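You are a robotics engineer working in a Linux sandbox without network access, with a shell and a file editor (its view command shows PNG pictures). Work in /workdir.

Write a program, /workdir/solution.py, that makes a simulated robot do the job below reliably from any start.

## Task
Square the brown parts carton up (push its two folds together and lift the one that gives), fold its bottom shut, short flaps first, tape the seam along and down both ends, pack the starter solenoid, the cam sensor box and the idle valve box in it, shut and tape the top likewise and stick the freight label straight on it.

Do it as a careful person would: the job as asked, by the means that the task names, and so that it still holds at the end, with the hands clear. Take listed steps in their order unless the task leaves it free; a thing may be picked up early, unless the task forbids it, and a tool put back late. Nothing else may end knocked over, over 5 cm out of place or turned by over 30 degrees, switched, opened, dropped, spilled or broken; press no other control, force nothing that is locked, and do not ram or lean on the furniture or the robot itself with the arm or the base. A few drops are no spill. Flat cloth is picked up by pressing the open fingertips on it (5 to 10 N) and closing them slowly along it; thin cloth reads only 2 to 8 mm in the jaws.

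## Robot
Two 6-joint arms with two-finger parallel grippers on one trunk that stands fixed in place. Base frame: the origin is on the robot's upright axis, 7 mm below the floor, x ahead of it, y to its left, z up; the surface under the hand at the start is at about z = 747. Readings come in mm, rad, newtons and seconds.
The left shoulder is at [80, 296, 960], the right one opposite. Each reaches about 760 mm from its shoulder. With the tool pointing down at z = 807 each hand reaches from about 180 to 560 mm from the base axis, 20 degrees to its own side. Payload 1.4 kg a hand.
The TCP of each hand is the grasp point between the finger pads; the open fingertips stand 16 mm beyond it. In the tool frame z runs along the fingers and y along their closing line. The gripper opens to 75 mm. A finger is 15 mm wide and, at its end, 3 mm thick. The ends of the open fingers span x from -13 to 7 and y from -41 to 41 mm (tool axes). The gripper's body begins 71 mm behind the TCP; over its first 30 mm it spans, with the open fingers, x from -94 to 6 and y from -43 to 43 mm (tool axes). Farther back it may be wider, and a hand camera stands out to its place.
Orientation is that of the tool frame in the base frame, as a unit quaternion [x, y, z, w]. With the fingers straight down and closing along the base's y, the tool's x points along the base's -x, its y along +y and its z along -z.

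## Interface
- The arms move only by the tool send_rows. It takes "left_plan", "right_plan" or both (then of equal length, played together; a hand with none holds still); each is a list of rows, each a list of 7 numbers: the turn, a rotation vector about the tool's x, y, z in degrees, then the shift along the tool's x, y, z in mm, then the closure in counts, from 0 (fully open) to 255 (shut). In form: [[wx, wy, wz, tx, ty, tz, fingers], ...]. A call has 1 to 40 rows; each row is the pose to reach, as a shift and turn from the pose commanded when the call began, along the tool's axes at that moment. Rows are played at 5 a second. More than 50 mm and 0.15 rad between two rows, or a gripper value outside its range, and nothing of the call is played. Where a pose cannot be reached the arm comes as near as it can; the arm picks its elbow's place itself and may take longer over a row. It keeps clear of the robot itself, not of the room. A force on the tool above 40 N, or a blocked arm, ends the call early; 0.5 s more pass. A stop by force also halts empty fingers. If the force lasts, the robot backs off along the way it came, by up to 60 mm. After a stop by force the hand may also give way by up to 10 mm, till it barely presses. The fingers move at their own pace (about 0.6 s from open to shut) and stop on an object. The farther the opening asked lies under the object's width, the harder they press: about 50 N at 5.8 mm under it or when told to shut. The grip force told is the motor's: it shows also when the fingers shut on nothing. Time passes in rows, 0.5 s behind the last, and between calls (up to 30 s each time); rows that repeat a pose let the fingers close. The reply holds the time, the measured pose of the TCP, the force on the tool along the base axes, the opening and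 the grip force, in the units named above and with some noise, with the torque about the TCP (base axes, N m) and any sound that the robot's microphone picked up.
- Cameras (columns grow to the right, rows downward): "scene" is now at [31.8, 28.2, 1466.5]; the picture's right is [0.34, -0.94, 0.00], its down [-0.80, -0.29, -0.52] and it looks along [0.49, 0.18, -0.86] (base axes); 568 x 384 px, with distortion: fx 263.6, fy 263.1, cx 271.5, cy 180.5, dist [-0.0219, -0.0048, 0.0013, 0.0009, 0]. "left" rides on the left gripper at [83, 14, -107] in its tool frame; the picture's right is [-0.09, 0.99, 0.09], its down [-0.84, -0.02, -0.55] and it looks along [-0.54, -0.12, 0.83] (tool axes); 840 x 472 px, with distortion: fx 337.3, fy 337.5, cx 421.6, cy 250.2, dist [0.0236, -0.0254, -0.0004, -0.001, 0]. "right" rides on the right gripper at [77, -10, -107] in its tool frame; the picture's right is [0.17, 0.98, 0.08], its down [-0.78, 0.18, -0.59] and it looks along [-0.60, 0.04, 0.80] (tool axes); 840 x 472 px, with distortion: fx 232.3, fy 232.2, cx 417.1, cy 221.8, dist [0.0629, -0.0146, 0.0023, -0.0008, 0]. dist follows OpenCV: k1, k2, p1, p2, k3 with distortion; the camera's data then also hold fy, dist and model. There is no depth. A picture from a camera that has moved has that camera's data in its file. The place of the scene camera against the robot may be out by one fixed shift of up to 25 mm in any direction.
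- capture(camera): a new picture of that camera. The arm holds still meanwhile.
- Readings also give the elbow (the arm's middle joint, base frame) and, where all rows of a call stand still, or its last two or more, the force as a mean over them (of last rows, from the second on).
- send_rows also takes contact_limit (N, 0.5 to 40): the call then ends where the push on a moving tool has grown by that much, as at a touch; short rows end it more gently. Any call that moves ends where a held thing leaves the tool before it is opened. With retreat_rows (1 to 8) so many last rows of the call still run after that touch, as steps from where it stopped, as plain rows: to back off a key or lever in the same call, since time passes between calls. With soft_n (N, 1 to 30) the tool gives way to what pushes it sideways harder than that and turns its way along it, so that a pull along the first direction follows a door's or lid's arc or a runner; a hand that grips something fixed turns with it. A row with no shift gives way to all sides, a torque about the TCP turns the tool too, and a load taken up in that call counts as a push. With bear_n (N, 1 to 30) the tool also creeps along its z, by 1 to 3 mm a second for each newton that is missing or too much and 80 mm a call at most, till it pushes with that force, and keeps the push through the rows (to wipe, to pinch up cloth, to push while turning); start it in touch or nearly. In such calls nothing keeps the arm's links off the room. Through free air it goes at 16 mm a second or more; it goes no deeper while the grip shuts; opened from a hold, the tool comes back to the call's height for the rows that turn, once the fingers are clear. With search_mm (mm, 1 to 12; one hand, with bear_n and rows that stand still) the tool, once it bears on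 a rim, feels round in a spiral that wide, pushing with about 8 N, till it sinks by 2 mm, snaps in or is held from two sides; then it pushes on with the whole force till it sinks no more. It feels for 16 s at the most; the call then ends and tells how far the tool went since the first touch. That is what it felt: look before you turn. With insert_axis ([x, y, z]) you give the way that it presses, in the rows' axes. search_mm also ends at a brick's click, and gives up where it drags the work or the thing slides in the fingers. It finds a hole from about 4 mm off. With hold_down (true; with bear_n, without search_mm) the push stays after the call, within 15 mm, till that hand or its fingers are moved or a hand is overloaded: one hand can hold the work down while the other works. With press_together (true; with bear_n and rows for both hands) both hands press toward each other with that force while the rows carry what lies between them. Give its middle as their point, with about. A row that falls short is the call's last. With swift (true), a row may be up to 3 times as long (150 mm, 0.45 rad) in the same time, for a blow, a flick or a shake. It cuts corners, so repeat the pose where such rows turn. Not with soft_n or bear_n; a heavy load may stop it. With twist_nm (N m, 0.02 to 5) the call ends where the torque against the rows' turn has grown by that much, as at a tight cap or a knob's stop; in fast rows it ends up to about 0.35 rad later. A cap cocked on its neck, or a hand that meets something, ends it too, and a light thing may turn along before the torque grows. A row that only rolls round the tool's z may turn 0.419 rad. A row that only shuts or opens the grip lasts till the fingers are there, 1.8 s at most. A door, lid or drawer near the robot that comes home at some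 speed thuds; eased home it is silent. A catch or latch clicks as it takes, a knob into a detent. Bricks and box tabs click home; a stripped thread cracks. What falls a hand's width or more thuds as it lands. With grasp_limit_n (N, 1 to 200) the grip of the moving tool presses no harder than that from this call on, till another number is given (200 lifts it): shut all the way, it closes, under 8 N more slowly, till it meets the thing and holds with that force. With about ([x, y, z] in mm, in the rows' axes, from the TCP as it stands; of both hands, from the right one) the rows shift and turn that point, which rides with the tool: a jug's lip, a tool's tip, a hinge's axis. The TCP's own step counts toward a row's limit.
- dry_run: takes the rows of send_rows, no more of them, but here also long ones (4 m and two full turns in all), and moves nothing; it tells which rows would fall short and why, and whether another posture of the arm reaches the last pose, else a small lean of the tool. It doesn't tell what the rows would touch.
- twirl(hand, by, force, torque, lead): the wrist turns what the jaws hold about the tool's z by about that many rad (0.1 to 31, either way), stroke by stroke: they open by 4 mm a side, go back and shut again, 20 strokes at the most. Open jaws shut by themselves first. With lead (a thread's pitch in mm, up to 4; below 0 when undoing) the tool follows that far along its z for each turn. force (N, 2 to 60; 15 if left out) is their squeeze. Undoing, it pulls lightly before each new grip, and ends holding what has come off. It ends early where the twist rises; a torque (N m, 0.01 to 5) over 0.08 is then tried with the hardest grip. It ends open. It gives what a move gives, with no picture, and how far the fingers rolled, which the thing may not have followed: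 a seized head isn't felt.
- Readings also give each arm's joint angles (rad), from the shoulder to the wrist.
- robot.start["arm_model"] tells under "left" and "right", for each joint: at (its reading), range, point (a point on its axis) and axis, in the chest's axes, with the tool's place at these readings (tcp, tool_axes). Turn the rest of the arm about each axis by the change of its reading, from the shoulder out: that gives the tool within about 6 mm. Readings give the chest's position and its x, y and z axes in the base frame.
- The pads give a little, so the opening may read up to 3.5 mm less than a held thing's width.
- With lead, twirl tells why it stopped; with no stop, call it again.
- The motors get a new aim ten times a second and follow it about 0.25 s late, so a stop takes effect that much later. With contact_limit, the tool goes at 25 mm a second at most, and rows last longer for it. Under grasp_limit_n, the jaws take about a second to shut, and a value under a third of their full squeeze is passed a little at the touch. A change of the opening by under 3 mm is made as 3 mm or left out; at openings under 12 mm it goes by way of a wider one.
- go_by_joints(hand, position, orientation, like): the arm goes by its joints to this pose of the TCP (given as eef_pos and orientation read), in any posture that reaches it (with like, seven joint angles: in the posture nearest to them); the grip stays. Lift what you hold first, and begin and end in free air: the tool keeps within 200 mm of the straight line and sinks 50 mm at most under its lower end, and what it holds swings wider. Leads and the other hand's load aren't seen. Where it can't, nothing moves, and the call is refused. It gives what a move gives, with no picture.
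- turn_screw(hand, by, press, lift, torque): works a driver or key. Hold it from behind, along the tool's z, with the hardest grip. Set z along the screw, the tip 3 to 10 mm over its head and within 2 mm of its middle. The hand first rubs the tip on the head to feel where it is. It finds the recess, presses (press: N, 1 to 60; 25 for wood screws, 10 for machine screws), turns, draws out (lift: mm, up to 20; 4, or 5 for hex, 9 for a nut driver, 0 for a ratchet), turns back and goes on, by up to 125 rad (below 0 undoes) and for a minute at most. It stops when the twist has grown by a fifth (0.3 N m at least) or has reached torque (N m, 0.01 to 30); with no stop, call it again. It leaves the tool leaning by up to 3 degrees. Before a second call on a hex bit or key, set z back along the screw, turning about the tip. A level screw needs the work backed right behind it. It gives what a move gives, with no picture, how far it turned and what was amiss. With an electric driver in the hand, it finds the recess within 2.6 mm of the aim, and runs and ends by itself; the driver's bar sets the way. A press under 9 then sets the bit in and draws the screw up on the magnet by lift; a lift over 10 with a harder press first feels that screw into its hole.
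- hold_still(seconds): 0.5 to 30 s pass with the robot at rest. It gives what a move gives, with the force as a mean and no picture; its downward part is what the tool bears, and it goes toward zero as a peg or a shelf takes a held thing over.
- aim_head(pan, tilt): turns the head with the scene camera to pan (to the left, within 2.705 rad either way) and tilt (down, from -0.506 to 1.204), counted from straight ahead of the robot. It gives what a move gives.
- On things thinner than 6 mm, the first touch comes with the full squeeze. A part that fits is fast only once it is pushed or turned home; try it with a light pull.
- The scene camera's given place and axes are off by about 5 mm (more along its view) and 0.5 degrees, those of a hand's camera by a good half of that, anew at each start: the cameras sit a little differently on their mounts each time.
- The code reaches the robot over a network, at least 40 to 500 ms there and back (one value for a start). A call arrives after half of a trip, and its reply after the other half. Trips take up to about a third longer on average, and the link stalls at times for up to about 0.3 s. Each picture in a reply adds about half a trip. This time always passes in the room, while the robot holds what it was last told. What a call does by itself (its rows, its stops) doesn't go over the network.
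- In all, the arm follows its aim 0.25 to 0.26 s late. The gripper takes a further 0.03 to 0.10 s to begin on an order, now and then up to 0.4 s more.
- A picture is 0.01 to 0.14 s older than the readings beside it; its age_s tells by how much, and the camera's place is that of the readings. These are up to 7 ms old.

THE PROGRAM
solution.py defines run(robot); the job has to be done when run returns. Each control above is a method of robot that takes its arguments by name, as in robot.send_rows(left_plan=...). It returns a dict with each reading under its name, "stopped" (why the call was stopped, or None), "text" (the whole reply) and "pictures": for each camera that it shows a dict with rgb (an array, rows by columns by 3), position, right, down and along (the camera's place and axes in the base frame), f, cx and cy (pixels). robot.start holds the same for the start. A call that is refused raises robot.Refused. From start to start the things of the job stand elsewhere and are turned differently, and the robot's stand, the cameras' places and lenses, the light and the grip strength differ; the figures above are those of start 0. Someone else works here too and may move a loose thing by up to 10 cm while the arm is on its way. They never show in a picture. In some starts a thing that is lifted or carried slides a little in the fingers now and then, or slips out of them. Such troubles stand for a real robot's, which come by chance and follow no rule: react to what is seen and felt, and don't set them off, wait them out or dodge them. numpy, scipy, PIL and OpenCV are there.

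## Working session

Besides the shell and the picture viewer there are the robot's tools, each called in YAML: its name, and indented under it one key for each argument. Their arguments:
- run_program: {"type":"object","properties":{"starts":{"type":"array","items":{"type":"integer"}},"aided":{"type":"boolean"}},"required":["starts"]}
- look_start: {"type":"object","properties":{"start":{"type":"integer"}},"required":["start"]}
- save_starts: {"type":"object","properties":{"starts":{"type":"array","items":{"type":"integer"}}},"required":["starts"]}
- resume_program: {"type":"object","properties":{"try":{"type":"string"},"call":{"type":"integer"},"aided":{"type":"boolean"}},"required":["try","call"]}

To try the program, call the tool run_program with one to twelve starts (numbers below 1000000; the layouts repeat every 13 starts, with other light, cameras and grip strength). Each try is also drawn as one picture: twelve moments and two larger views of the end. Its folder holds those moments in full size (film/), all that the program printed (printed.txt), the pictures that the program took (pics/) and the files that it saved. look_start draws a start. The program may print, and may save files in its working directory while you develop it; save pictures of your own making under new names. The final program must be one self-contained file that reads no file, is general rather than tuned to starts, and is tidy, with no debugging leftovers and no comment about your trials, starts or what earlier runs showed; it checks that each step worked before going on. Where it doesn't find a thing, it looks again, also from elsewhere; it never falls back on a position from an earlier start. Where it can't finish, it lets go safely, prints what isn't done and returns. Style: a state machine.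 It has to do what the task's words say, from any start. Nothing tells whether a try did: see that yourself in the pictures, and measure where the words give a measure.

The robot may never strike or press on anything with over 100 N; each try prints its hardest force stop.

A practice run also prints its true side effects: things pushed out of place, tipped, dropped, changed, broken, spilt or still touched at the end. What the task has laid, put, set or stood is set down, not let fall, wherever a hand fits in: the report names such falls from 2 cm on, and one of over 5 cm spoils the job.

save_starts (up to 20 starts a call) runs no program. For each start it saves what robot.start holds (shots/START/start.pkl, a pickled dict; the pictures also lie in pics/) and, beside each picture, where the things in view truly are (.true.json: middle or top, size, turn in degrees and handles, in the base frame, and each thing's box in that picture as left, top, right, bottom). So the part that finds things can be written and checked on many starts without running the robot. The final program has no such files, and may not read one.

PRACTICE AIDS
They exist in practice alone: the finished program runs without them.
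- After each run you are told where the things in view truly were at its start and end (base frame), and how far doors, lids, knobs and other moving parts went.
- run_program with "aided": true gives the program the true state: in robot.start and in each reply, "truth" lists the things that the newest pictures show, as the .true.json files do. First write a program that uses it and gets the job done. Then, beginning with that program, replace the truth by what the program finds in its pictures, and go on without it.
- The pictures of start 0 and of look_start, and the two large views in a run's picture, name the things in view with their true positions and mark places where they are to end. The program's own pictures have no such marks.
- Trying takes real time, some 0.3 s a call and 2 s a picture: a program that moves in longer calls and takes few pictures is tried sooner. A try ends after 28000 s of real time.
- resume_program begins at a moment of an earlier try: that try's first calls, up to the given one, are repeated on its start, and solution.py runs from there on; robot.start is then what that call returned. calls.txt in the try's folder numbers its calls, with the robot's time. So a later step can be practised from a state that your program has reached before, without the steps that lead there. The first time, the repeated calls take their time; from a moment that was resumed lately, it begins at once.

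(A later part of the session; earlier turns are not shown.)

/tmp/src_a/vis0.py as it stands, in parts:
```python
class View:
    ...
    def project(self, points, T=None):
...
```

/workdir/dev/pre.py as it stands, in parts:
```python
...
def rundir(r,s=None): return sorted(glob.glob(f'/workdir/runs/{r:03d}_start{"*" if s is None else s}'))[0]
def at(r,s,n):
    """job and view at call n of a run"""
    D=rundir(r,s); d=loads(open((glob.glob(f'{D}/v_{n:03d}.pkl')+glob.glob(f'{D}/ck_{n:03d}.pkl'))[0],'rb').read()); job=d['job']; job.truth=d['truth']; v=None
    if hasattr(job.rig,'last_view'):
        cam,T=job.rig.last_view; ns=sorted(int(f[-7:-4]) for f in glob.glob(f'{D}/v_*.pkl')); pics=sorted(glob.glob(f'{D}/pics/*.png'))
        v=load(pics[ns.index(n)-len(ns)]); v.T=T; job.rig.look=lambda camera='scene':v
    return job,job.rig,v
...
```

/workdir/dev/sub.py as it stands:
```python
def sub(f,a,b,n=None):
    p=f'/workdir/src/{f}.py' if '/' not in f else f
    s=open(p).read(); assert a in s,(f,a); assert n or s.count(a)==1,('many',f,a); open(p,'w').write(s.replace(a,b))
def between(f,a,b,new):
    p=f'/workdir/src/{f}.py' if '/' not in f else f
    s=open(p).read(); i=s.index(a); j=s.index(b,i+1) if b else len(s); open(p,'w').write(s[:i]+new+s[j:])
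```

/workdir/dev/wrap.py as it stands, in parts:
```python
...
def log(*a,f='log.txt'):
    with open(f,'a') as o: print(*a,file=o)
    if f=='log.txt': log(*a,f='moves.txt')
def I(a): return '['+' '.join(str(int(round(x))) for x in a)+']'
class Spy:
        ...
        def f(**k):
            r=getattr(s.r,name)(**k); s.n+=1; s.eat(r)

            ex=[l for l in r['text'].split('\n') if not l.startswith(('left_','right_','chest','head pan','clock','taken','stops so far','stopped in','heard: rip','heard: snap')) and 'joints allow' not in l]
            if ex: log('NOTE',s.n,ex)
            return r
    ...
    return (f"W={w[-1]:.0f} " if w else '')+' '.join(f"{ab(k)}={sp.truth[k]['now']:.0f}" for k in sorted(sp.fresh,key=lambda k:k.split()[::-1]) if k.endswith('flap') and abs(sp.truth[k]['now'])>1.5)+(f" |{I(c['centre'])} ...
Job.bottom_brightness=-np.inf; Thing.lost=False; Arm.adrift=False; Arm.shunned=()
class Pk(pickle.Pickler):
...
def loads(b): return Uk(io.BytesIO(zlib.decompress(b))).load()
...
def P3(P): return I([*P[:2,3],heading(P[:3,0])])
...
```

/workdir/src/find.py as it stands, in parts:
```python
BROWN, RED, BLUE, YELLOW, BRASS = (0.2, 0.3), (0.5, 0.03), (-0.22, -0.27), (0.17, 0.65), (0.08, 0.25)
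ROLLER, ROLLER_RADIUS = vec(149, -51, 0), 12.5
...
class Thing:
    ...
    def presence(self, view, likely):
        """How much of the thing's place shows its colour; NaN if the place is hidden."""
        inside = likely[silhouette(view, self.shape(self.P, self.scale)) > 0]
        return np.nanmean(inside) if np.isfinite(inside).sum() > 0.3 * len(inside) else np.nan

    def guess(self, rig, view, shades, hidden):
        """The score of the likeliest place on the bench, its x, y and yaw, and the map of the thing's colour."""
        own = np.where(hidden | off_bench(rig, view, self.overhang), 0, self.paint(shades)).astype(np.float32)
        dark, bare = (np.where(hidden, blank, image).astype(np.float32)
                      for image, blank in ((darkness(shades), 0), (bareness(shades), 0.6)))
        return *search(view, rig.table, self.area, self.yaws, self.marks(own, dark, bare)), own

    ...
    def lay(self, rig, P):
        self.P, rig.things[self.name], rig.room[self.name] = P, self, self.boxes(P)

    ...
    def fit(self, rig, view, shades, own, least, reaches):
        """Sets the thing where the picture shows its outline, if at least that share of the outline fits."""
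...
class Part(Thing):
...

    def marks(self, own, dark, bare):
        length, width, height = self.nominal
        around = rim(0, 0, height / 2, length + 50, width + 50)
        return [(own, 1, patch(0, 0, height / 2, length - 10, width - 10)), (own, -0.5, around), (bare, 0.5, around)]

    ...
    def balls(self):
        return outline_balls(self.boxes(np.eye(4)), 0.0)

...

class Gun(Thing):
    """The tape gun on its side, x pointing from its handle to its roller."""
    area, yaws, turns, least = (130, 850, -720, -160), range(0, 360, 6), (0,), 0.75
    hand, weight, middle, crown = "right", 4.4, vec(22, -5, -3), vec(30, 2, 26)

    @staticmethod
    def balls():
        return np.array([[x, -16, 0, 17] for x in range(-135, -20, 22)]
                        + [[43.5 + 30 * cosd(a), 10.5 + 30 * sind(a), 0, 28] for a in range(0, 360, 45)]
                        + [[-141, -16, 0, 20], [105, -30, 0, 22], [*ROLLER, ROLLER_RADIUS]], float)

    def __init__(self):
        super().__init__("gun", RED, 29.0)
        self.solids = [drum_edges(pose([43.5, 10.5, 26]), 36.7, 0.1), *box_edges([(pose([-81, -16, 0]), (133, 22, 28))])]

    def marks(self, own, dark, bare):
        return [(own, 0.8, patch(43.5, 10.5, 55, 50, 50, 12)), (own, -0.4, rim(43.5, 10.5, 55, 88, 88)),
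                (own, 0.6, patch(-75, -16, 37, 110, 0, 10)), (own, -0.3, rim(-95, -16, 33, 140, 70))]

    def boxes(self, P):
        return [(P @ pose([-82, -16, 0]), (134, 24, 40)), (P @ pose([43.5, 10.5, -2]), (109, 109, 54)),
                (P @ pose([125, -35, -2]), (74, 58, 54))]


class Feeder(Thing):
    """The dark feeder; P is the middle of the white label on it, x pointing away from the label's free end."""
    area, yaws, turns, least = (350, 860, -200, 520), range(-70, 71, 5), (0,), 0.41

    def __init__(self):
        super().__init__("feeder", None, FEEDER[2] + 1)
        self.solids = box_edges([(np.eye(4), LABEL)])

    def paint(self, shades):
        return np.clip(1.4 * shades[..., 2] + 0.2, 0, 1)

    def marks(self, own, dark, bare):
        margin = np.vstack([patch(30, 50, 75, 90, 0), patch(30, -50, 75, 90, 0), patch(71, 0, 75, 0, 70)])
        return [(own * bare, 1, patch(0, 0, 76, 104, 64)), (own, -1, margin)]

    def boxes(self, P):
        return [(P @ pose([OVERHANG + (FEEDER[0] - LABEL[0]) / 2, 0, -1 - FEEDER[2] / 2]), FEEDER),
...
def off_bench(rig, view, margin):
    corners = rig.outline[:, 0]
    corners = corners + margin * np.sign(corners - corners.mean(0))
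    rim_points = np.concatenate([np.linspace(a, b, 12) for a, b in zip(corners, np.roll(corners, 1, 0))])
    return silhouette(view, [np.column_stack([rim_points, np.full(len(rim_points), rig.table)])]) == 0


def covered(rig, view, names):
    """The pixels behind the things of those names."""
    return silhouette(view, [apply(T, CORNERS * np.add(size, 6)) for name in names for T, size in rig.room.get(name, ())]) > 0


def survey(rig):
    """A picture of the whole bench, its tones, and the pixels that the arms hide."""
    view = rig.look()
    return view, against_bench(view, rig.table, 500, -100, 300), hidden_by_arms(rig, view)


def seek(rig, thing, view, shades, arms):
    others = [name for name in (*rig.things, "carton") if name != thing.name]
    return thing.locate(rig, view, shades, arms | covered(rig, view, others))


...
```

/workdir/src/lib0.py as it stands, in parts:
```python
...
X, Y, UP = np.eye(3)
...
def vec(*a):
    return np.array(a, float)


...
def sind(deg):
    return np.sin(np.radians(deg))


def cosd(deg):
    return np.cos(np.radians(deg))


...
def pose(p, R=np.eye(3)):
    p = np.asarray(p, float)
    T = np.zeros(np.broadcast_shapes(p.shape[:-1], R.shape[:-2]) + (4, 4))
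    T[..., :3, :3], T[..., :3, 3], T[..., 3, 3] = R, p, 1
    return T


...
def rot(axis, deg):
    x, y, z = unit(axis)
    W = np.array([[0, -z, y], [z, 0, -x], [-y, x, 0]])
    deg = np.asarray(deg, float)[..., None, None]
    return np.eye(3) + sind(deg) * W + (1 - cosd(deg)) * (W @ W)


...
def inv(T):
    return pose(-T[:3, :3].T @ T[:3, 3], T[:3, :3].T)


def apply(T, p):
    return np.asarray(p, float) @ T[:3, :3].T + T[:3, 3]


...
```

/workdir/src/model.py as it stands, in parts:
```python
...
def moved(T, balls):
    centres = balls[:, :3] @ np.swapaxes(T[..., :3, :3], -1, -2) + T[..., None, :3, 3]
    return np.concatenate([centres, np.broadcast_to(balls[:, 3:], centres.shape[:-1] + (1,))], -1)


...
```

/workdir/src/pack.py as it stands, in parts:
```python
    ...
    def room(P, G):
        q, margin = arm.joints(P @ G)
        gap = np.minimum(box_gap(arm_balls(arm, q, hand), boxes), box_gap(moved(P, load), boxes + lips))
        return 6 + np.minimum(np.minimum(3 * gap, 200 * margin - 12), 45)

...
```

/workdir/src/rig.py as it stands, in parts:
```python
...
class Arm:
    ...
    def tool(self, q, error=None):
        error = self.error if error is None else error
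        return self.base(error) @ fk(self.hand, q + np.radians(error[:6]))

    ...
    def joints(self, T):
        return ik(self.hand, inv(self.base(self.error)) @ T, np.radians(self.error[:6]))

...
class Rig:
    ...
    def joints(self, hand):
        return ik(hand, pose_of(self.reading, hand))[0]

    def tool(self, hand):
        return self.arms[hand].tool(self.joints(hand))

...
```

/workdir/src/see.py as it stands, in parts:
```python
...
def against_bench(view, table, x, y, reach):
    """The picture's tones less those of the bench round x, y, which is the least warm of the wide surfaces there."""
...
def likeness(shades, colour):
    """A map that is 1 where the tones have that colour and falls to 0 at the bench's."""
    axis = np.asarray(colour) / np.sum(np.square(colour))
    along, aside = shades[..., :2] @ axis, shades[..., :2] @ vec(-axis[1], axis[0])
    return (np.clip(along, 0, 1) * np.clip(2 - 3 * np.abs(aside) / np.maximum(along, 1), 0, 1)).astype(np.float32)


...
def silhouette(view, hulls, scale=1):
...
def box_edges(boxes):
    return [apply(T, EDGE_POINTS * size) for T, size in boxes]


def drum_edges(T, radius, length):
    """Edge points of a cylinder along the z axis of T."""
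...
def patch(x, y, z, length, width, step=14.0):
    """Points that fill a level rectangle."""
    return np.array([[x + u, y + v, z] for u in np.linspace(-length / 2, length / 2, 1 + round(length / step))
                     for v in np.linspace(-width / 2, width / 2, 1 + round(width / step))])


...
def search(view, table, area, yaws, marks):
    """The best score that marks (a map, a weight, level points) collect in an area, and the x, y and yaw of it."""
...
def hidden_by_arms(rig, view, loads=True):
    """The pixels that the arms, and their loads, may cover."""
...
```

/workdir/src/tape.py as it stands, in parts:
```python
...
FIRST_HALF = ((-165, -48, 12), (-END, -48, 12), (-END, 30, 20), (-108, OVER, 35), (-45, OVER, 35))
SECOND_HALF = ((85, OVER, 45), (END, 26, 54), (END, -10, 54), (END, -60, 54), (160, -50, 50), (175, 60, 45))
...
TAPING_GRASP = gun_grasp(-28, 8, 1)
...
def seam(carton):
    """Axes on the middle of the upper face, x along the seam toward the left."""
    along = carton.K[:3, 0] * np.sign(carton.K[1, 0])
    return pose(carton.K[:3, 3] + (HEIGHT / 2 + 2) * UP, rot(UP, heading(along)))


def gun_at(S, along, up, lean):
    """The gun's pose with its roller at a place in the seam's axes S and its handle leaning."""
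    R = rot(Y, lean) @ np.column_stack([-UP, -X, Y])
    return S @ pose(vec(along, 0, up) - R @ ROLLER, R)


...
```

```bash
cd /workdir && ls -d runs/091* runs/092* runs/097*; ls runs/091*/pics runs/092*/pics runs/091*/*.pkl runs/092*/*.pkl; cat dev/mont.py; cat > /tmp/a.py <<'E'
exec(open('/workdir/dev/pre.py').read())
ims=[]
for r,s,ns,c in ((83,6,[192],(711,-308,790)),(91,None,None,(711,-308,790)),(84,44,[231],(770,-537,770)),(92,None,None,(770,-537,770))):
    D=rundir(r,s); ns=ns or sorted(int(f[-7:-4]) for f in glob.glob(f'{D}/v_*.pkl'))[-3:]
    for n in ns:
        job,rig,v=at(r,s,n); p=v.project(np.array([c],float))[0]; d=np.linalg.norm(c-v.T[:3,3]); h=190*v.K[0,0]/d*1.2
        M=np.array([[150/h,0,150-150/h*p[0]],[0,150/h,150-150/h*p[1]]]); ims.append(cv2.warpAffine(np.ascontiguousarray(v.rgb[...,::-1]),M,(300,300),flags=cv2.INTER_CUBIC)); print(r,n,rig.last_view[0])
while len(ims)%4: ims.append(0*ims[0])
cv2.imwrite('/tmp/m.jpg',np.vstack([np.hstack(ims[i:i+4]) for i in range(0,len(ims),4)]))
E
python3 /tmp/a.py
```

```text
runs/091_start44
runs/092_start6
runs/097_start74
runs/091_start44/v_233.pkl
runs/091_start44/v_235.pkl
runs/092_start6/v_194.pkl
runs/092_start6/v_196.pkl

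runs/091_start44/pics:
276_scene.json
276_scene.png
278_right.json
278_right.png
280_right.json
280_right.png

runs/092_start6/pics:
230_scene.json
230_scene.png
232_right.json
232_right.png
234_right.json
234_right.png
import sys, cv2, numpy as np
def mont(files, out, cols=3, scale=1.0, label=True):
    ims=[]
    for f in files:
        im=cv2.imread(f) if isinstance(f,str) else f
        if scale!=1: im=cv2.resize(im,None,fx=scale,fy=scale,interpolation=cv2.INTER_AREA if scale<1 else cv2.INTER_CUBIC)
        if label and isinstance(f,str):
            cv2.putText(im,f[-34:],(3,14),0,0.45,(0,255,255),1)
        ims.append(im)
    h=max(i.shape[0] for i in ims); w=max(i.shape[1] for i in ims)
    rows=(len(ims)+cols-1)//cols
    M=np.zeros((rows*h,cols*w,3),np.uint8)
    for k,i in enumerate(ims):
        M[(k//cols)*h:(k//cols)*h+i.shape[0],(k%cols)*w:(k%cols)*w+i.shape[1]]=i
    cv2.imwrite(out,M)
if __name__=='__main__':
    mont(sys.argv[4:],sys.argv[1],int(sys.argv[2]),float(sys.argv[3]))
83 192 scene
91 233 right
91 235 right
84 231 scene
92 194 right
92 196 right
```

View /tmp/m.jpg

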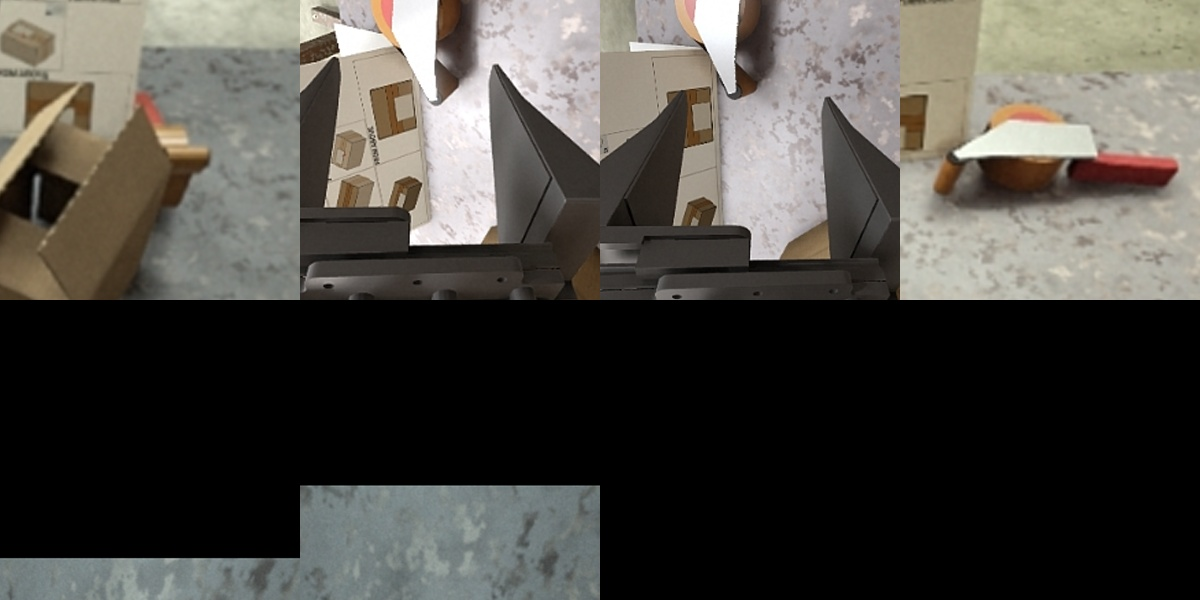

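```bash
cd /workdir && sed -i 's/for r,s,ns,c in .*/for r,s,ns,c in ((92,None,None,(711,-308,790)),(91,None,None,(770,-537,770))):/' /tmp/a.py && python3 /tmp/a.py
```

```text
92 194 right
92 196 right
91 233 right
91 235 right
```

View /tmp/m.jpg

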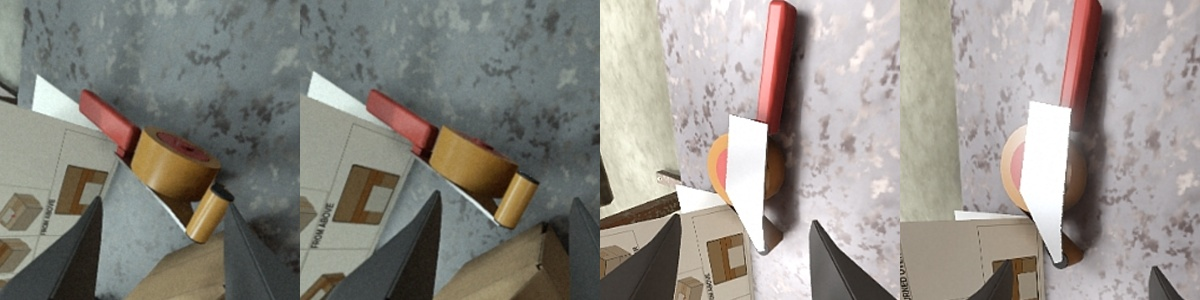

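```bash
cd /workdir && sed -n '/^def reach_for_carton/,$p' src/find.py; cat > /tmp/a.py <<'E'
exec(open('/workdir/dev/pre.py').read())
for r,s,n in ((99,83,211),(99,85,410)):
    job=loads(open(f'{rundir(r,s)}/v_{n:03d}.pkl','rb').read())['job']; rig=job.rig; arm=rig.arms['right']; gun=job.gun
    S=seam(job.carton); G=TAPING_GRASP
    a=arm.joints(pose(70*UP)@gun.P@G)[0]
    for name,b in (('out',arm.joints(gun_at(S,*FIRST_HALF[0])@G)[0]),('back',arm.joints(gun_at(S,*SECOND_HALF[-1])@G)[0])):
        print(name,a.round(2).tolist(),b.round(2).tolist())
        for q in np.linspace(a,b,7):
            P=arm.tool(q)@inv(G); B=moved(P,Gun.balls())
            print('  ',I(apply(P,gun.middle)-rig.table*UP),'low',int((B[:,2]-B[:,3]).min()-rig.table),'up in gun',P[2,:3].round(1))
    print({k:[I(T[:3,3]) for T,_ in v][:1] for k,v in rig.room.items()})
E
python3 /tmp/a.py
```

```text
def reach_for_carton(rig, hand, T, grip):
    """Takes a hand to a pose by the carton, and makes sure that the carton has stayed where it was meanwhile."""
    travel(rig, hand, T, grip, rest=0)
    view, likely = card_map(rig, *survey(rig))
    near = cv2.dilate(covered(rig, view, ["carton"]).astype(np.uint8), np.ones((41, 41))) > 0
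    fresh = (likely > 0.75) & (rig.card_seen < 0.25) & near & ~covered(rig, view, ["carton"])
    if cv2.erode(fresh.astype(np.uint8), np.ones((3, 3))).sum() > 40:
        raise Failed("the carton is no longer where it was")
out [-0.83, 0.81, 1.29, 0.98, 1.46, 1.81] [-0.03, 0.53, 1.49, -0.22, 0.59, -0.38]
   [458 -566 96] low 70 up in gun [0. 0. 1.]
   [506 -500 126] low 89 up in gun [ 0.1 -0.3  1. ]
   [535 -437 148] low 96 up in gun [-0.  -0.6  0.8]
   [558 -382 165] low 99 up in gun [-0.3 -0.7  0.6]
   [586 -330 184] low 105 up in gun [-0.7 -0.6  0.4]
   [619 -272 216] low 97 up in gun [-0.9 -0.3  0.2]
   [645 -200 269] low 122 up in gun [-1.   0.2  0. ]
back [-0.83, 0.81, 1.29, 0.98, 1.46, 1.81] [1.26, -0.39, 2.27, -0.24, 1.93, -0.69]
   [458 -566 96] low 70 up in gun [0. 0. 1.]
   [503 -423 132] low 90 up in gun [-0.1 -0.3  1. ]
   [502 -297 160] low 102 up in gun [-0.4 -0.4  0.8]
   [478 -192 193] low 101 up in gun [-0.7 -0.3  0.6]
   [439 -102 238] low 109 up in gun [-0.9  0.   0.4]
   [380 -25 297] low 152 up in gun [-0.9  0.4  0.2]
   [296 25 365] low 230 up in gun [-0.7  0.7 -0. ]
{'bench': ['[600 0 639]'], 'robot': ['[-50 0 800]'], 'rack': ['[0 760 1000]'], 'leaflet': ['[827 -252 864]'], 'carton': ['[393 -41 869]'], 'feeder': ['[654 148 776]'], 'idle valve box': ['[512 107 762]'], 'cam sensor box': ['[523 247 757]'], 'starter solenoid': ['[378 227 761]']}
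out [-0.94, 0.72, 1.4, 0.98, 1.43, 1.88] [-0.07, 0.65, 1.58, -0.4, 0.58, -0.47]
   [428 -609 96] low 71 up in gun [ 0. -0.  1.]
   [490 -539 115] low 80 up in gun [ 0.1 -0.3  1. ]
   [527 -469 126] low 75 up in gun [ 0.  -0.6  0.8]
   [554 -408 129] low 63 up in gun [-0.3 -0.7  0.6]
   [586 -353 133] low 54 up in gun [-0.6 -0.7  0.4]
   [625 -292 150] low 33 up in gun [-0.9 -0.3  0.2]
   [660 -215 191] low 44 up in gun [-1.   0.2 -0. ]
back [-0.94, 0.72, 1.4, 0.98, 1.43, 1.88] [1.18, -0.26, 2.45, -0.51, 1.87, -0.79]
   [428 -609 96] low 71 up in gun [ 0. -0.  1.]
   [491 -461 116] low 75 up in gun [-0.1 -0.3  1. ]
   [500 -328 127] low 69 up in gun [-0.4 -0.4  0.8]
   [483 -219 143] low 56 up in gun [-0.7 -0.3  0.6]
   [453 -124 173] low 47 up in gun [-0.9 -0.   0.4]
   [401 -39 223] low 78 up in gun [-0.9  0.4  0.2]
   [320 24 287] low 152 up in gun [-0.7  0.7 -0. ]
{'bench': ['[600 0 651]'], 'robot': ['[-50 0 800]'], 'rack': ['[0 760 1000]'], 'leaflet': ['[759 -159 876]'], 'carton': ['[602 -178 803]'], 'feeder': ['[595 211 788]']}
```

```bash
cd /workdir && grep -n "crown\|gun\.shape\|\.solids" src/*.py | cut -c1-150; python3 - <<'E'
exec(open('/workdir/dev/sub.py').read())
between('find','class Gun(Thing):','    def marks(self, own, dark, bare):\n        return [(own, 0.8, patch(43.5','''class Gun(Thing):
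    """The tape gun, x pointing from its handle to its roller and z away from the side plate that it ought to lie on."""
    area, yaws, turns, least = (130, 850, -720, -160), range(0, 360, 6), (0,), 0.75
    hand, weight, middle = "right", 4.4, vec(22, -5, -3)
    handle, = box_edges([(pose([-81, -16, 0]), (133, 22, 28))])
    roll, roller = drum_edges(pose([43.5, 10.5, 0]), 54, 50), drum_edges(pose(ROLLER), ROLLER_RADIUS, 50)
    hubs = [drum_edges(pose([43.5, 10.5, z]), 36.7, 0.1) for z in (26, -26)]
    plate = np.array([[x, y, -29] for x, y in ((-38, -27), (-38, 25), (70, 25), (152, -46), (146, -57))])
    # How it can come to rest: the direction of the edge that it has rolled over, and by how much.
    RESTS = ((0, 0), (20.8, -90), (20.8, -180), (-7, 90))

    @staticmethod
    def balls():
        return np.array([[x, -16, 0, 17] for x in range(-135, -20, 22)]
                        + [[43.5 + 30 * cosd(a), 10.5 + 30 * sind(a), 0, 28] for a in range(0, 360, 45)]
                        + [[-141, -16, 0, 20], [105, -30, 0, 22], [*ROLLER, ROLLER_RADIUS]], float)

    def __init__(self):
        super().__init__("gun", RED, 29.0)
        self.come_to(self.RESTS[0])

    def rolled(self, edge, angle):
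        """Its pose over the bench when it has rolled by an angle over that edge, which lies along x."""
        R = rot(X, angle) @ rot(UP, -edge)
        return pose(-min((solid @ R[2]).min() for solid in (self.handle, self.roll, self.roller, self.plate)) * UP, R)

    def come_to(self, rest):
        lie = self.rolled(*rest)
        self.rest, self.level, self.solids = rest, lie[2, 3], self.hubs[:rest[1] == 0] + [self.handle]
        self.crown = vec(43.5, 10.5, 0) + 54 * lie[2, :3] if rest[1] % 180 else vec(30, 2, 26 * lie[2, 2])

    def agreement(self, view, maps, P):
        """By how many pixels, and by what share of its own, the maps of red and of tape speak for the pose P."""
        eye = apply(inv(P), view.T[:3, 3])
        groups = {-81: [(self.handle, 0)], 43: [(self.roll, 1), (self.hubs[int(eye[2] < 0)], 0)], 149: [(self.roller, 1)]}
        pieces = [piece for x in sorted(groups, key=lambda x: -abs(x - eye[0])) for piece in groups[x]]
        drawing = np.full((view.h, view.w), -1)
        for solid, colour in pieces + [(self.plate, -1)] * int(eye[2] < 0):
            drawing[silhouette(view, [apply(P, solid)]) > 0] = colour
        votes = sum(np.nansum(2 * likely[drawing == colour] - 1) for colour, likely in enumerate(maps))
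        return votes, votes / max((drawing >= 0).sum(), 1)

    def locate(self, rig, view, shades, hidden):
        """Finds the handle, and tells by all that shows round it on which side the gun lies."""
        maps = [np.where(hidden, np.nan, likeness(shades, colour)).astype(np.float32) for colour in (RED, AMBER)]
        red, guesses = np.where(off_bench(rig, view, self.overhang), 0, np.nan_to_num(maps[0])), []
        P, rest = self.P, self.rest
        for choice, half in itertools.product(self.RESTS, (0, 180)):
            self.come_to(choice)
            lie = self.rolled(*choice)
            marks = [(red, weight, apply(lie, [x, -16, 0]) + np.array(offsets)) for x in range(-137, -20, 22)
                     for weight, offsets in ((1, [-5 * X, 5 * X]), (-0.6, [-30 * Y, 30 * Y]))]
            x, y, yaw = search(view, rig.table, self.area, range(half, half + 180, 6), marks)[1]
            self.P = pose([x, y, rig.table], rot(UP, yaw)) @ lie
            self.fit(rig, view, shades, maps[0], 0.3, (5, 2.5))
            guesses.append((*self.agreement(view, maps, self.P), choice, self.P))
        _, share, choice, self.P = max(guesses, key=lambda guess: guess[0])
        self.come_to(choice)
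        if choice[1] == 0 and super().locate(rig, view, shades, hidden):
            return True
        if choice[1] == 0 or share < 0.3:
            self.P = P
            self.come_to(rest)
            return False
        self.plainness, self.lost = self.presence(view, maps[0]), False
        self.lay(rig, self.P)
        return True

''')
sub('find','''BROWN, RED, BLUE, YELLOW, BRASS = (0.2, 0.3), (0.5, 0.03), (-0.22, -0.27), (0.17, 0.65), (0.08, 0.25)''','''BROWN, AMBER, RED = (0.2, 0.3), (0.3, 0.45), (0.5, 0.03)
BLUE, YELLOW, BRASS = (-0.22, -0.27), (0.17, 0.65), (0.08, 0.25)''')
E
head -20 src/lib0.py; grep -n "def off_bench" -A8 src/*.py
```

```text
src/find.py:21:        return [apply(P, scale * solid) for solid in self.solids]
src/find.py:89:        self.solids = box_edges([(np.eye(4), self.nominal)])
src/find.py:96:    def crown(self):
src/find.py:125:        self.solids = [drum_edges(pose(-6 * X) @ turn(Y, 90), 22, 50)]
src/find.py:150:    hand, weight, middle, crown = "right", 4.4, vec(22, -5, -3), vec(30, 2, 26)
src/find.py:160:        self.solids = [drum_edges(pose([43.5, 10.5, 26]), 36.7, 0.1), *box_edges([(pose([-81, -16, 0]), (133, 22, 28))])]
src/find.py:177:        self.solids = box_edges([(np.eye(4), LABEL)])
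src/find.py:197:        self.solids = box_edges(self.boxes(np.eye(4)))
src/find.py:280:    """Slides a thing, by the shut fingertips on its crown, to where grip_room(its pose) is wide. False if it cannot."""
src/find.py:281:    crown, hand, skip = apply(thing.P, thing.crown), thing.hand, (thing.name,)
src/find.py:282:    tools = tip_at(crown, attitudes(-UP, 60, 12, 20), TIP)
src/find.py:283:    upright = np.minimum(4 * (moved(tools, behind_tips()) @ vec(0, 0, 1, -1) - crown[2]).min(1) + 10, -20 * tools[:, 2, 2])
src/find.py:293:        yield on_bench(rig, *(crown + shift)[:2]) - 50
src/tape.py:68:    x, share = fit_outline([(view, likely)], lambda x: gun.shape(held @ slid(x), 1.0)[:1], np.zeros(4), (8, 2, 2, 2.5),
import math
from contextlib import suppress

import numpy as np
import cv2
from scipy.optimize import minimize
from scipy.spatial import cKDTree
from scipy.spatial.transform import Rotation as Rot

X, Y, UP = np.eye(3)
HANDS = ("left", "right")
SIDE = {"left": 1.0, "right": -1.0}
JOINT_LO = np.array([-2.58309, -1.53589, 0.03491, -1.53589, 0.03491, -2.05949])
JOINT_HI = np.array([3.01942, 2.05949, 3.05433, 1.53589, 3.10669, 2.05949])
SHOULDER_Z, UPPER, FORE, FORE_BEND = 960.0, 264.0, math.hypot(245, 60), math.atan2(60, 245)
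WRIST, TOOL_Z, TOOL_X = 74.0, 166.3, 44.0


def vec(*a):
    return np.array(a, float)
src/find.py:278:def off_bench(rig, view, margin):
src/find.py-279-    corners = rig.outline[:, 0]
src/find.py-280-    corners = corners + margin * np.sign(corners - corners.mean(0))
src/find.py-281-    rim_points = np.concatenate([np.linspace(a, b, 12) for a, b in zip(corners, np.roll(corners, 1, 0))])
src/find.py-282-    return silhouette(view, [np.column_stack([rim_points, np.full(len(rim_points), rig.table)])]) == 0
src/find.py-283-
src/find.py-284-
src/find.py-285-def covered(rig, view, names):
src/find.py-286-    """The pixels behind the things of those names."""
```

```bash
cd /workdir && sed -i '1i import itertools' src/lib0.py && sed -i 's/^Job.bottom_brightness=-np.inf;/Gun.rest=(0,0); Gun.crown=vec(30,2,26); Job.bottom_brightness=-np.inf;/' dev/wrap.py && cat > /tmp/a.py <<'E'
exec(open('/workdir/dev/pre.py').read())
import re
ims=[]; V=[]
_a=Gun.agreement
def ag(*a):
    r=_a(*a); V.append(r); return r
Gun.agreement=ag
cases=[(83,6,192),(92,6,194),(92,6,196),(84,44,231),(91,44,233),(91,44,235),(99,83,220),(99,79,231)]
more=[(r,s,int(next(l for l in open(D+'/log.txt') if 'locate gun' in l).split()[0])) for r in (93,99) for D in sorted(glob.glob(f'/workdir/runs/{r:03d}_*')) for s in [int(D.split('start')[1])]]
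for r,s,n in cases+more:
    job,rig,v=at(r,s,n); gun=job.gun; del V[:]
    sight=survey(rig) if rig.last_view[0]=='scene' else (v,against_bench(v,rig.table,700,-420,200),hidden_by_arms(rig,v))
    t=time.time(); ok=seek(rig,gun,*sight); T=job.truth.get('red tape gun')
    print(r,s,n,ok,gun.rest,ok and P3(gun.P),T and I([*T['centre'][:2],T['yaw']]),I([x[0] for x in V]),'share',round(max(V)[1],2),round(time.time()-t,1))
    if (r,s,n) in cases:
        c=gun.P[:3,3]; p=v.project(np.array([c],float))[0]; d=np.linalg.norm(c-v.T[:3,3]); h=190*v.K[0,0]/d*1.1
        M=np.array([[150/h,0,150-150/h*p[0]],[0,150/h,150-150/h*p[1]]]); im=cv2.warpAffine(np.ascontiguousarray(v.rgb[...,::-1]),M,(300,300),flags=cv2.INTER_CUBIC)
        for so in (gun.handle,gun.roll,gun.roller,gun.plate):
            px=v.project(apply(gun.P,so).reshape(-1,3))@M[:,:2].T+M[:,2]; cv2.polylines(im,[cv2.convexHull(px.astype(np.int32))],True,(255,255,0),1)
        ims.append(im); m=silhouette(v,[apply(gun.P,gun.roller)])>0; print('   tape',np.median(sight[1][m],0).round(2).tolist())
cv2.imwrite('/tmp/m.jpg',np.vstack([np.hstack(ims[i:i+4]) for i in range(0,len(ims),4)]))
E
python3 /tmp/a.py
```

```text
83 6 192 False (0, 0) False [711 -308 176] [-200 -909 -69 -214 -395 -427 -279 -691] share -0.1 0.4
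   tape [-0.009999999776482582, -0.009999999776482582, 0.1899999976158142]
92 6 194 True (20.8, -90) [715 -315 176] [711 -308 176] [-1623 -2318 4222 4063 -198 -2256 1440 1060] share 0.61 0.4
   tape [0.25, 0.4300000071525574, -0.05999999865889549]
92 6 196 True (20.8, -90) [716 -314 175] [711 -308 176] [-1646 -1999 4324 4306 -43 -2163 2782 2150] share 0.74 0.4
   tape [0.2800000011920929, 0.5199999809265137, -0.05000000074505806]
84 44 231 False (0, 0) False [770 -537 82] [-432 -723 -883 -403 112 -355 -337 -846] share 0.09 0.4
   tape [-0.0, 0.0, 0.07999999821186066]
91 44 233 False (0, 0) False [767 -538 81] [-2288 -5140 -1944 -1432 -95 -2034 267 -4876] share 0.05 0.4
   tape [0.009999999776482582, -0.0, 0.019999999552965164]
91 44 235 True (20.8, -180) [702 -711 -99] [766 -538 81] [-2190 1188 -1914 1048 -397 1354 -1492 1228] share 0.53 0.4
   tape [nan, nan, nan]
99 83 220 True (0, 0) [475 -636 42] [488 -635 41] [1259 -1071 -131 -255 147 -450 -214 -1141] share 0.63 0.4
   tape [0.20000000298023224, 0.23000000417232513, -0.49000000953674316]
99 79 231 True (0, 0) [319 -544 19] [319 -539 18] [2490 977 721 807 702 246 250 937] share 0.75 0.4
   tape [0.2199999988079071, 0.23000000417232513, -0.6399999856948853]
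93 66 46 True (0, 0) [408 -537 17] [402 -538 16] [1681 -587 439 -74 -66 123 -47 -843] share 0.75 0.4
93 67 46 False (0, 0) False [241 -475 2] [-1128 -1267 -1268 -865 -1175 -701 -1456 -1199] share -0.47 0.4
93 68 46 True (0, 0) [459 -455 57] [463 -455 56] [1030 -808 -50 -417 36 -422 -171 -909] share 0.64 0.4
93 69 46 True (0, 0) [529 -543 -33] [532 -547 -34] [-1216 1189 -758 171 -550 -9 -1018 226] share 0.68 0.4
93 70 46 True (0, 0) [474 -530 -39] [481 -535 -39] [-1145 906 -665 34 -475 -115 -995 231] share 0.49 0.4
93 74 46 True (0, 0) [381 -547 1] [375 -544 1] [1274 11 33 55 -353 187 -253 -193] share 0.65 0.4
93 76 46 True (0, 0) [497 -539 41] [512 -533 41] [886 -1077 23 -393 19 -563 -166 -1231] share 0.51 0.4
93 77 46 True (0, 0) [441 -501 -36] [447 -501 -36] [-750 903 -414 283 -197 41 -732 349] share 0.69 0.4
99 78 46 True (0, 0) [538 -384 -37] [550 -391 -38] [-926 945 -419 96 141 -207 -553 241] share 0.54 0.4
99 79 46 True (0, 0) [402 -542 17] [402 -538 16] [2037 -754 329 -149 -133 178 -45 -1100] share 0.69 0.4
99 80 46 False (0, 0) False [241 -475 2] [-968 -1073 -916 -486 -998 -575 -944 -1030] share -0.24 0.3
99 81 46 True (0, 0) [464 -459 57] [463 -455 56] [853 -949 -138 -549 -26 -546 -236 -1116] share 0.52 0.4
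99 82 46 True (0, 0) [523 -541 -33] [532 -547 -34] [-1265 890 -755 54 -570 -81 -976 157] share 0.52 0.4
99 83 46 True (0, 0) [468 -528 -39] [481 -535 -39] [-1164 999 -657 95 -454 -59 -958 229] share 0.59 0.4
99 84 46 True (0, 0) [589 -513 -40] [606 -513 -41] [-670 569 -336 45 -54 -108 -395 226] share 0.54 0.4
99 85 46 True (0, 0) [449 -517 43] [454 -516 42] [1179 -1132 -58 -395 125 -549 -84 -1284] share 0.63 0.4
99 86 46 True (0, 0) [476 -462 -20] [470 -464 -20] [-707 993 -260 326 49 85 -755 235] share 0.72 0.4
99 87 46 True (0, 0) [384 -546 2] [375 -544 1] [1445 -98 8 15 -411 184 -376 -336] share 0.66 0.4
numpy/_core/fromnumeric.py:3860: RuntimeWarning: Mean of empty slice.
  return _methods._mean(a, axis=axis, dtype=dtype,
numpy/_core/_methods.py:136: RuntimeWarning: invalid value encountered in divide
  ret = um.true_divide(
```

View /tmp/m.jpg

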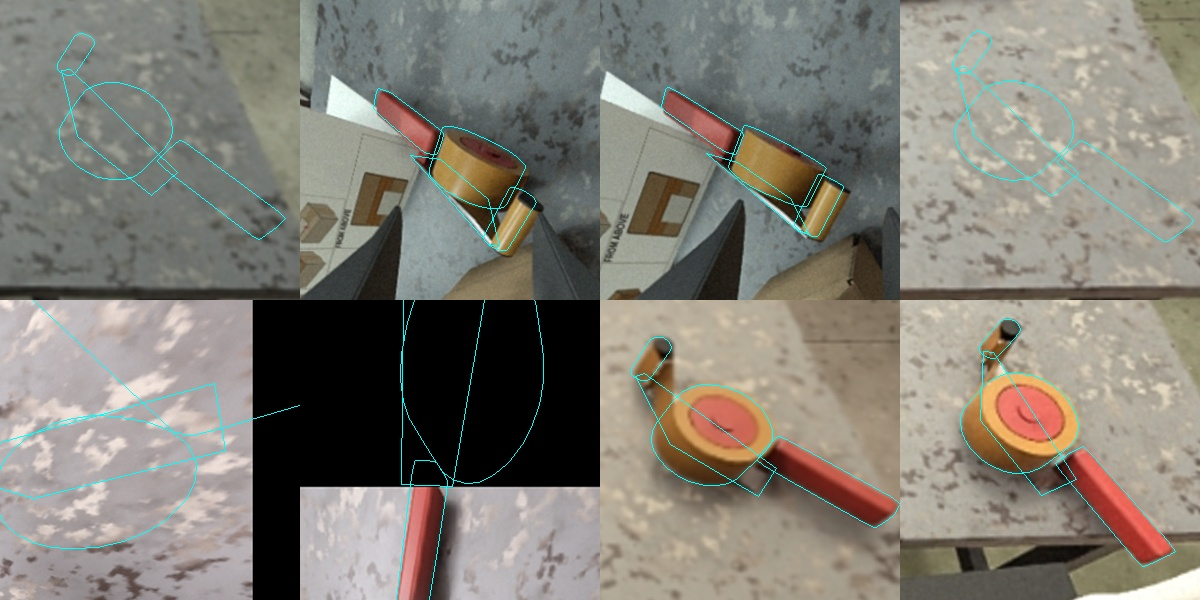

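```bash
cd /workdir && cat > /tmp/b.py <<'E'
exec(open('/workdir/dev/pre.py').read())
ims=[];ms=[]
for r,s,n in [(84,44,231),(91,44,233),(91,44,235)]:
    job,rig,v=at(r,s,n); gun=job.gun; T=job.truth['red tape gun']; print(T)
    sight=survey(rig) if rig.last_view[0]=='scene' else (v,against_bench(v,rig.table,700,-480,200),hidden_by_arms(rig,v))
    gun.come_to(gun.RESTS[2]); gun.P=pose([760,-540,rig.table],rot(UP,82-20.8))@gun.rolled(*gun.rest)
    red,amb=likeness(sight[1],RED),likeness(sight[1],AMBER)
    print(gun.fit(rig,v,sight[1],red,0.3,(9,5,2.5)),P3(gun.P))
    c=gun.P[:3,3]; p=v.project(np.array([c],float))[0]; d=np.linalg.norm(c-v.T[:3,3]); h=190*v.K[0,0]/d*1.2
    M=np.array([[200/h,0,200-200/h*p[0]],[0,200/h,200-200/h*p[1]]])
    for src,out in ((v.rgb[...,::-1],ims),((255*np.dstack([(sight[2]|covered(rig,v,['leaflet','carton']))*.5,amb,red])).astype(np.uint8),ms)):
        im=cv2.warpAffine(np.ascontiguousarray(src),M,(400,400),flags=cv2.INTER_CUBIC)
        for so in (gun.handle,gun.roll,gun.roller,gun.plate):
            px=v.project(apply(gun.P,so).reshape(-1,3))@M[:,:2].T+M[:,2]; cv2.polylines(im,[cv2.convexHull(px.astype(np.int32))],True,(255,255,0),1)
        out.append(im)
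cv2.imwrite('/tmp/m.jpg',np.vstack([np.hstack(ims),np.hstack(ms)]))
E
python3 /tmp/b.py
```

```text
{'name': 'red tape gun', 'centre': [770.0, -537.0, 760.0], 'size': [307.0, 125.0, 58.0], 'yaw': 82.0, 'tilt': 174, 'foot_top_z': [718.0, 802.0], 'handles': [[739.0, -627.0, 754.0]]}
True [749 -542 89]
{'name': 'red tape gun', 'centre': [767.0, -538.0, 760.0], 'size': [307.0, 125.0, 58.0], 'yaw': 81.0, 'tilt': 175, 'foot_top_z': [719.0, 802.0], 'handles': [[736.0, -627.0, 754.0]]}
True [764 -548 80]
{'name': 'red tape gun', 'centre': [766.0, -538.0, 760.0], 'size': [307.0, 125.0, 58.0], 'yaw': 81.0, 'tilt': 175, 'foot_top_z': [718.0, 802.0], 'handles': [[735.0, -627.0, 754.0]]}
True [767 -544 78]
```

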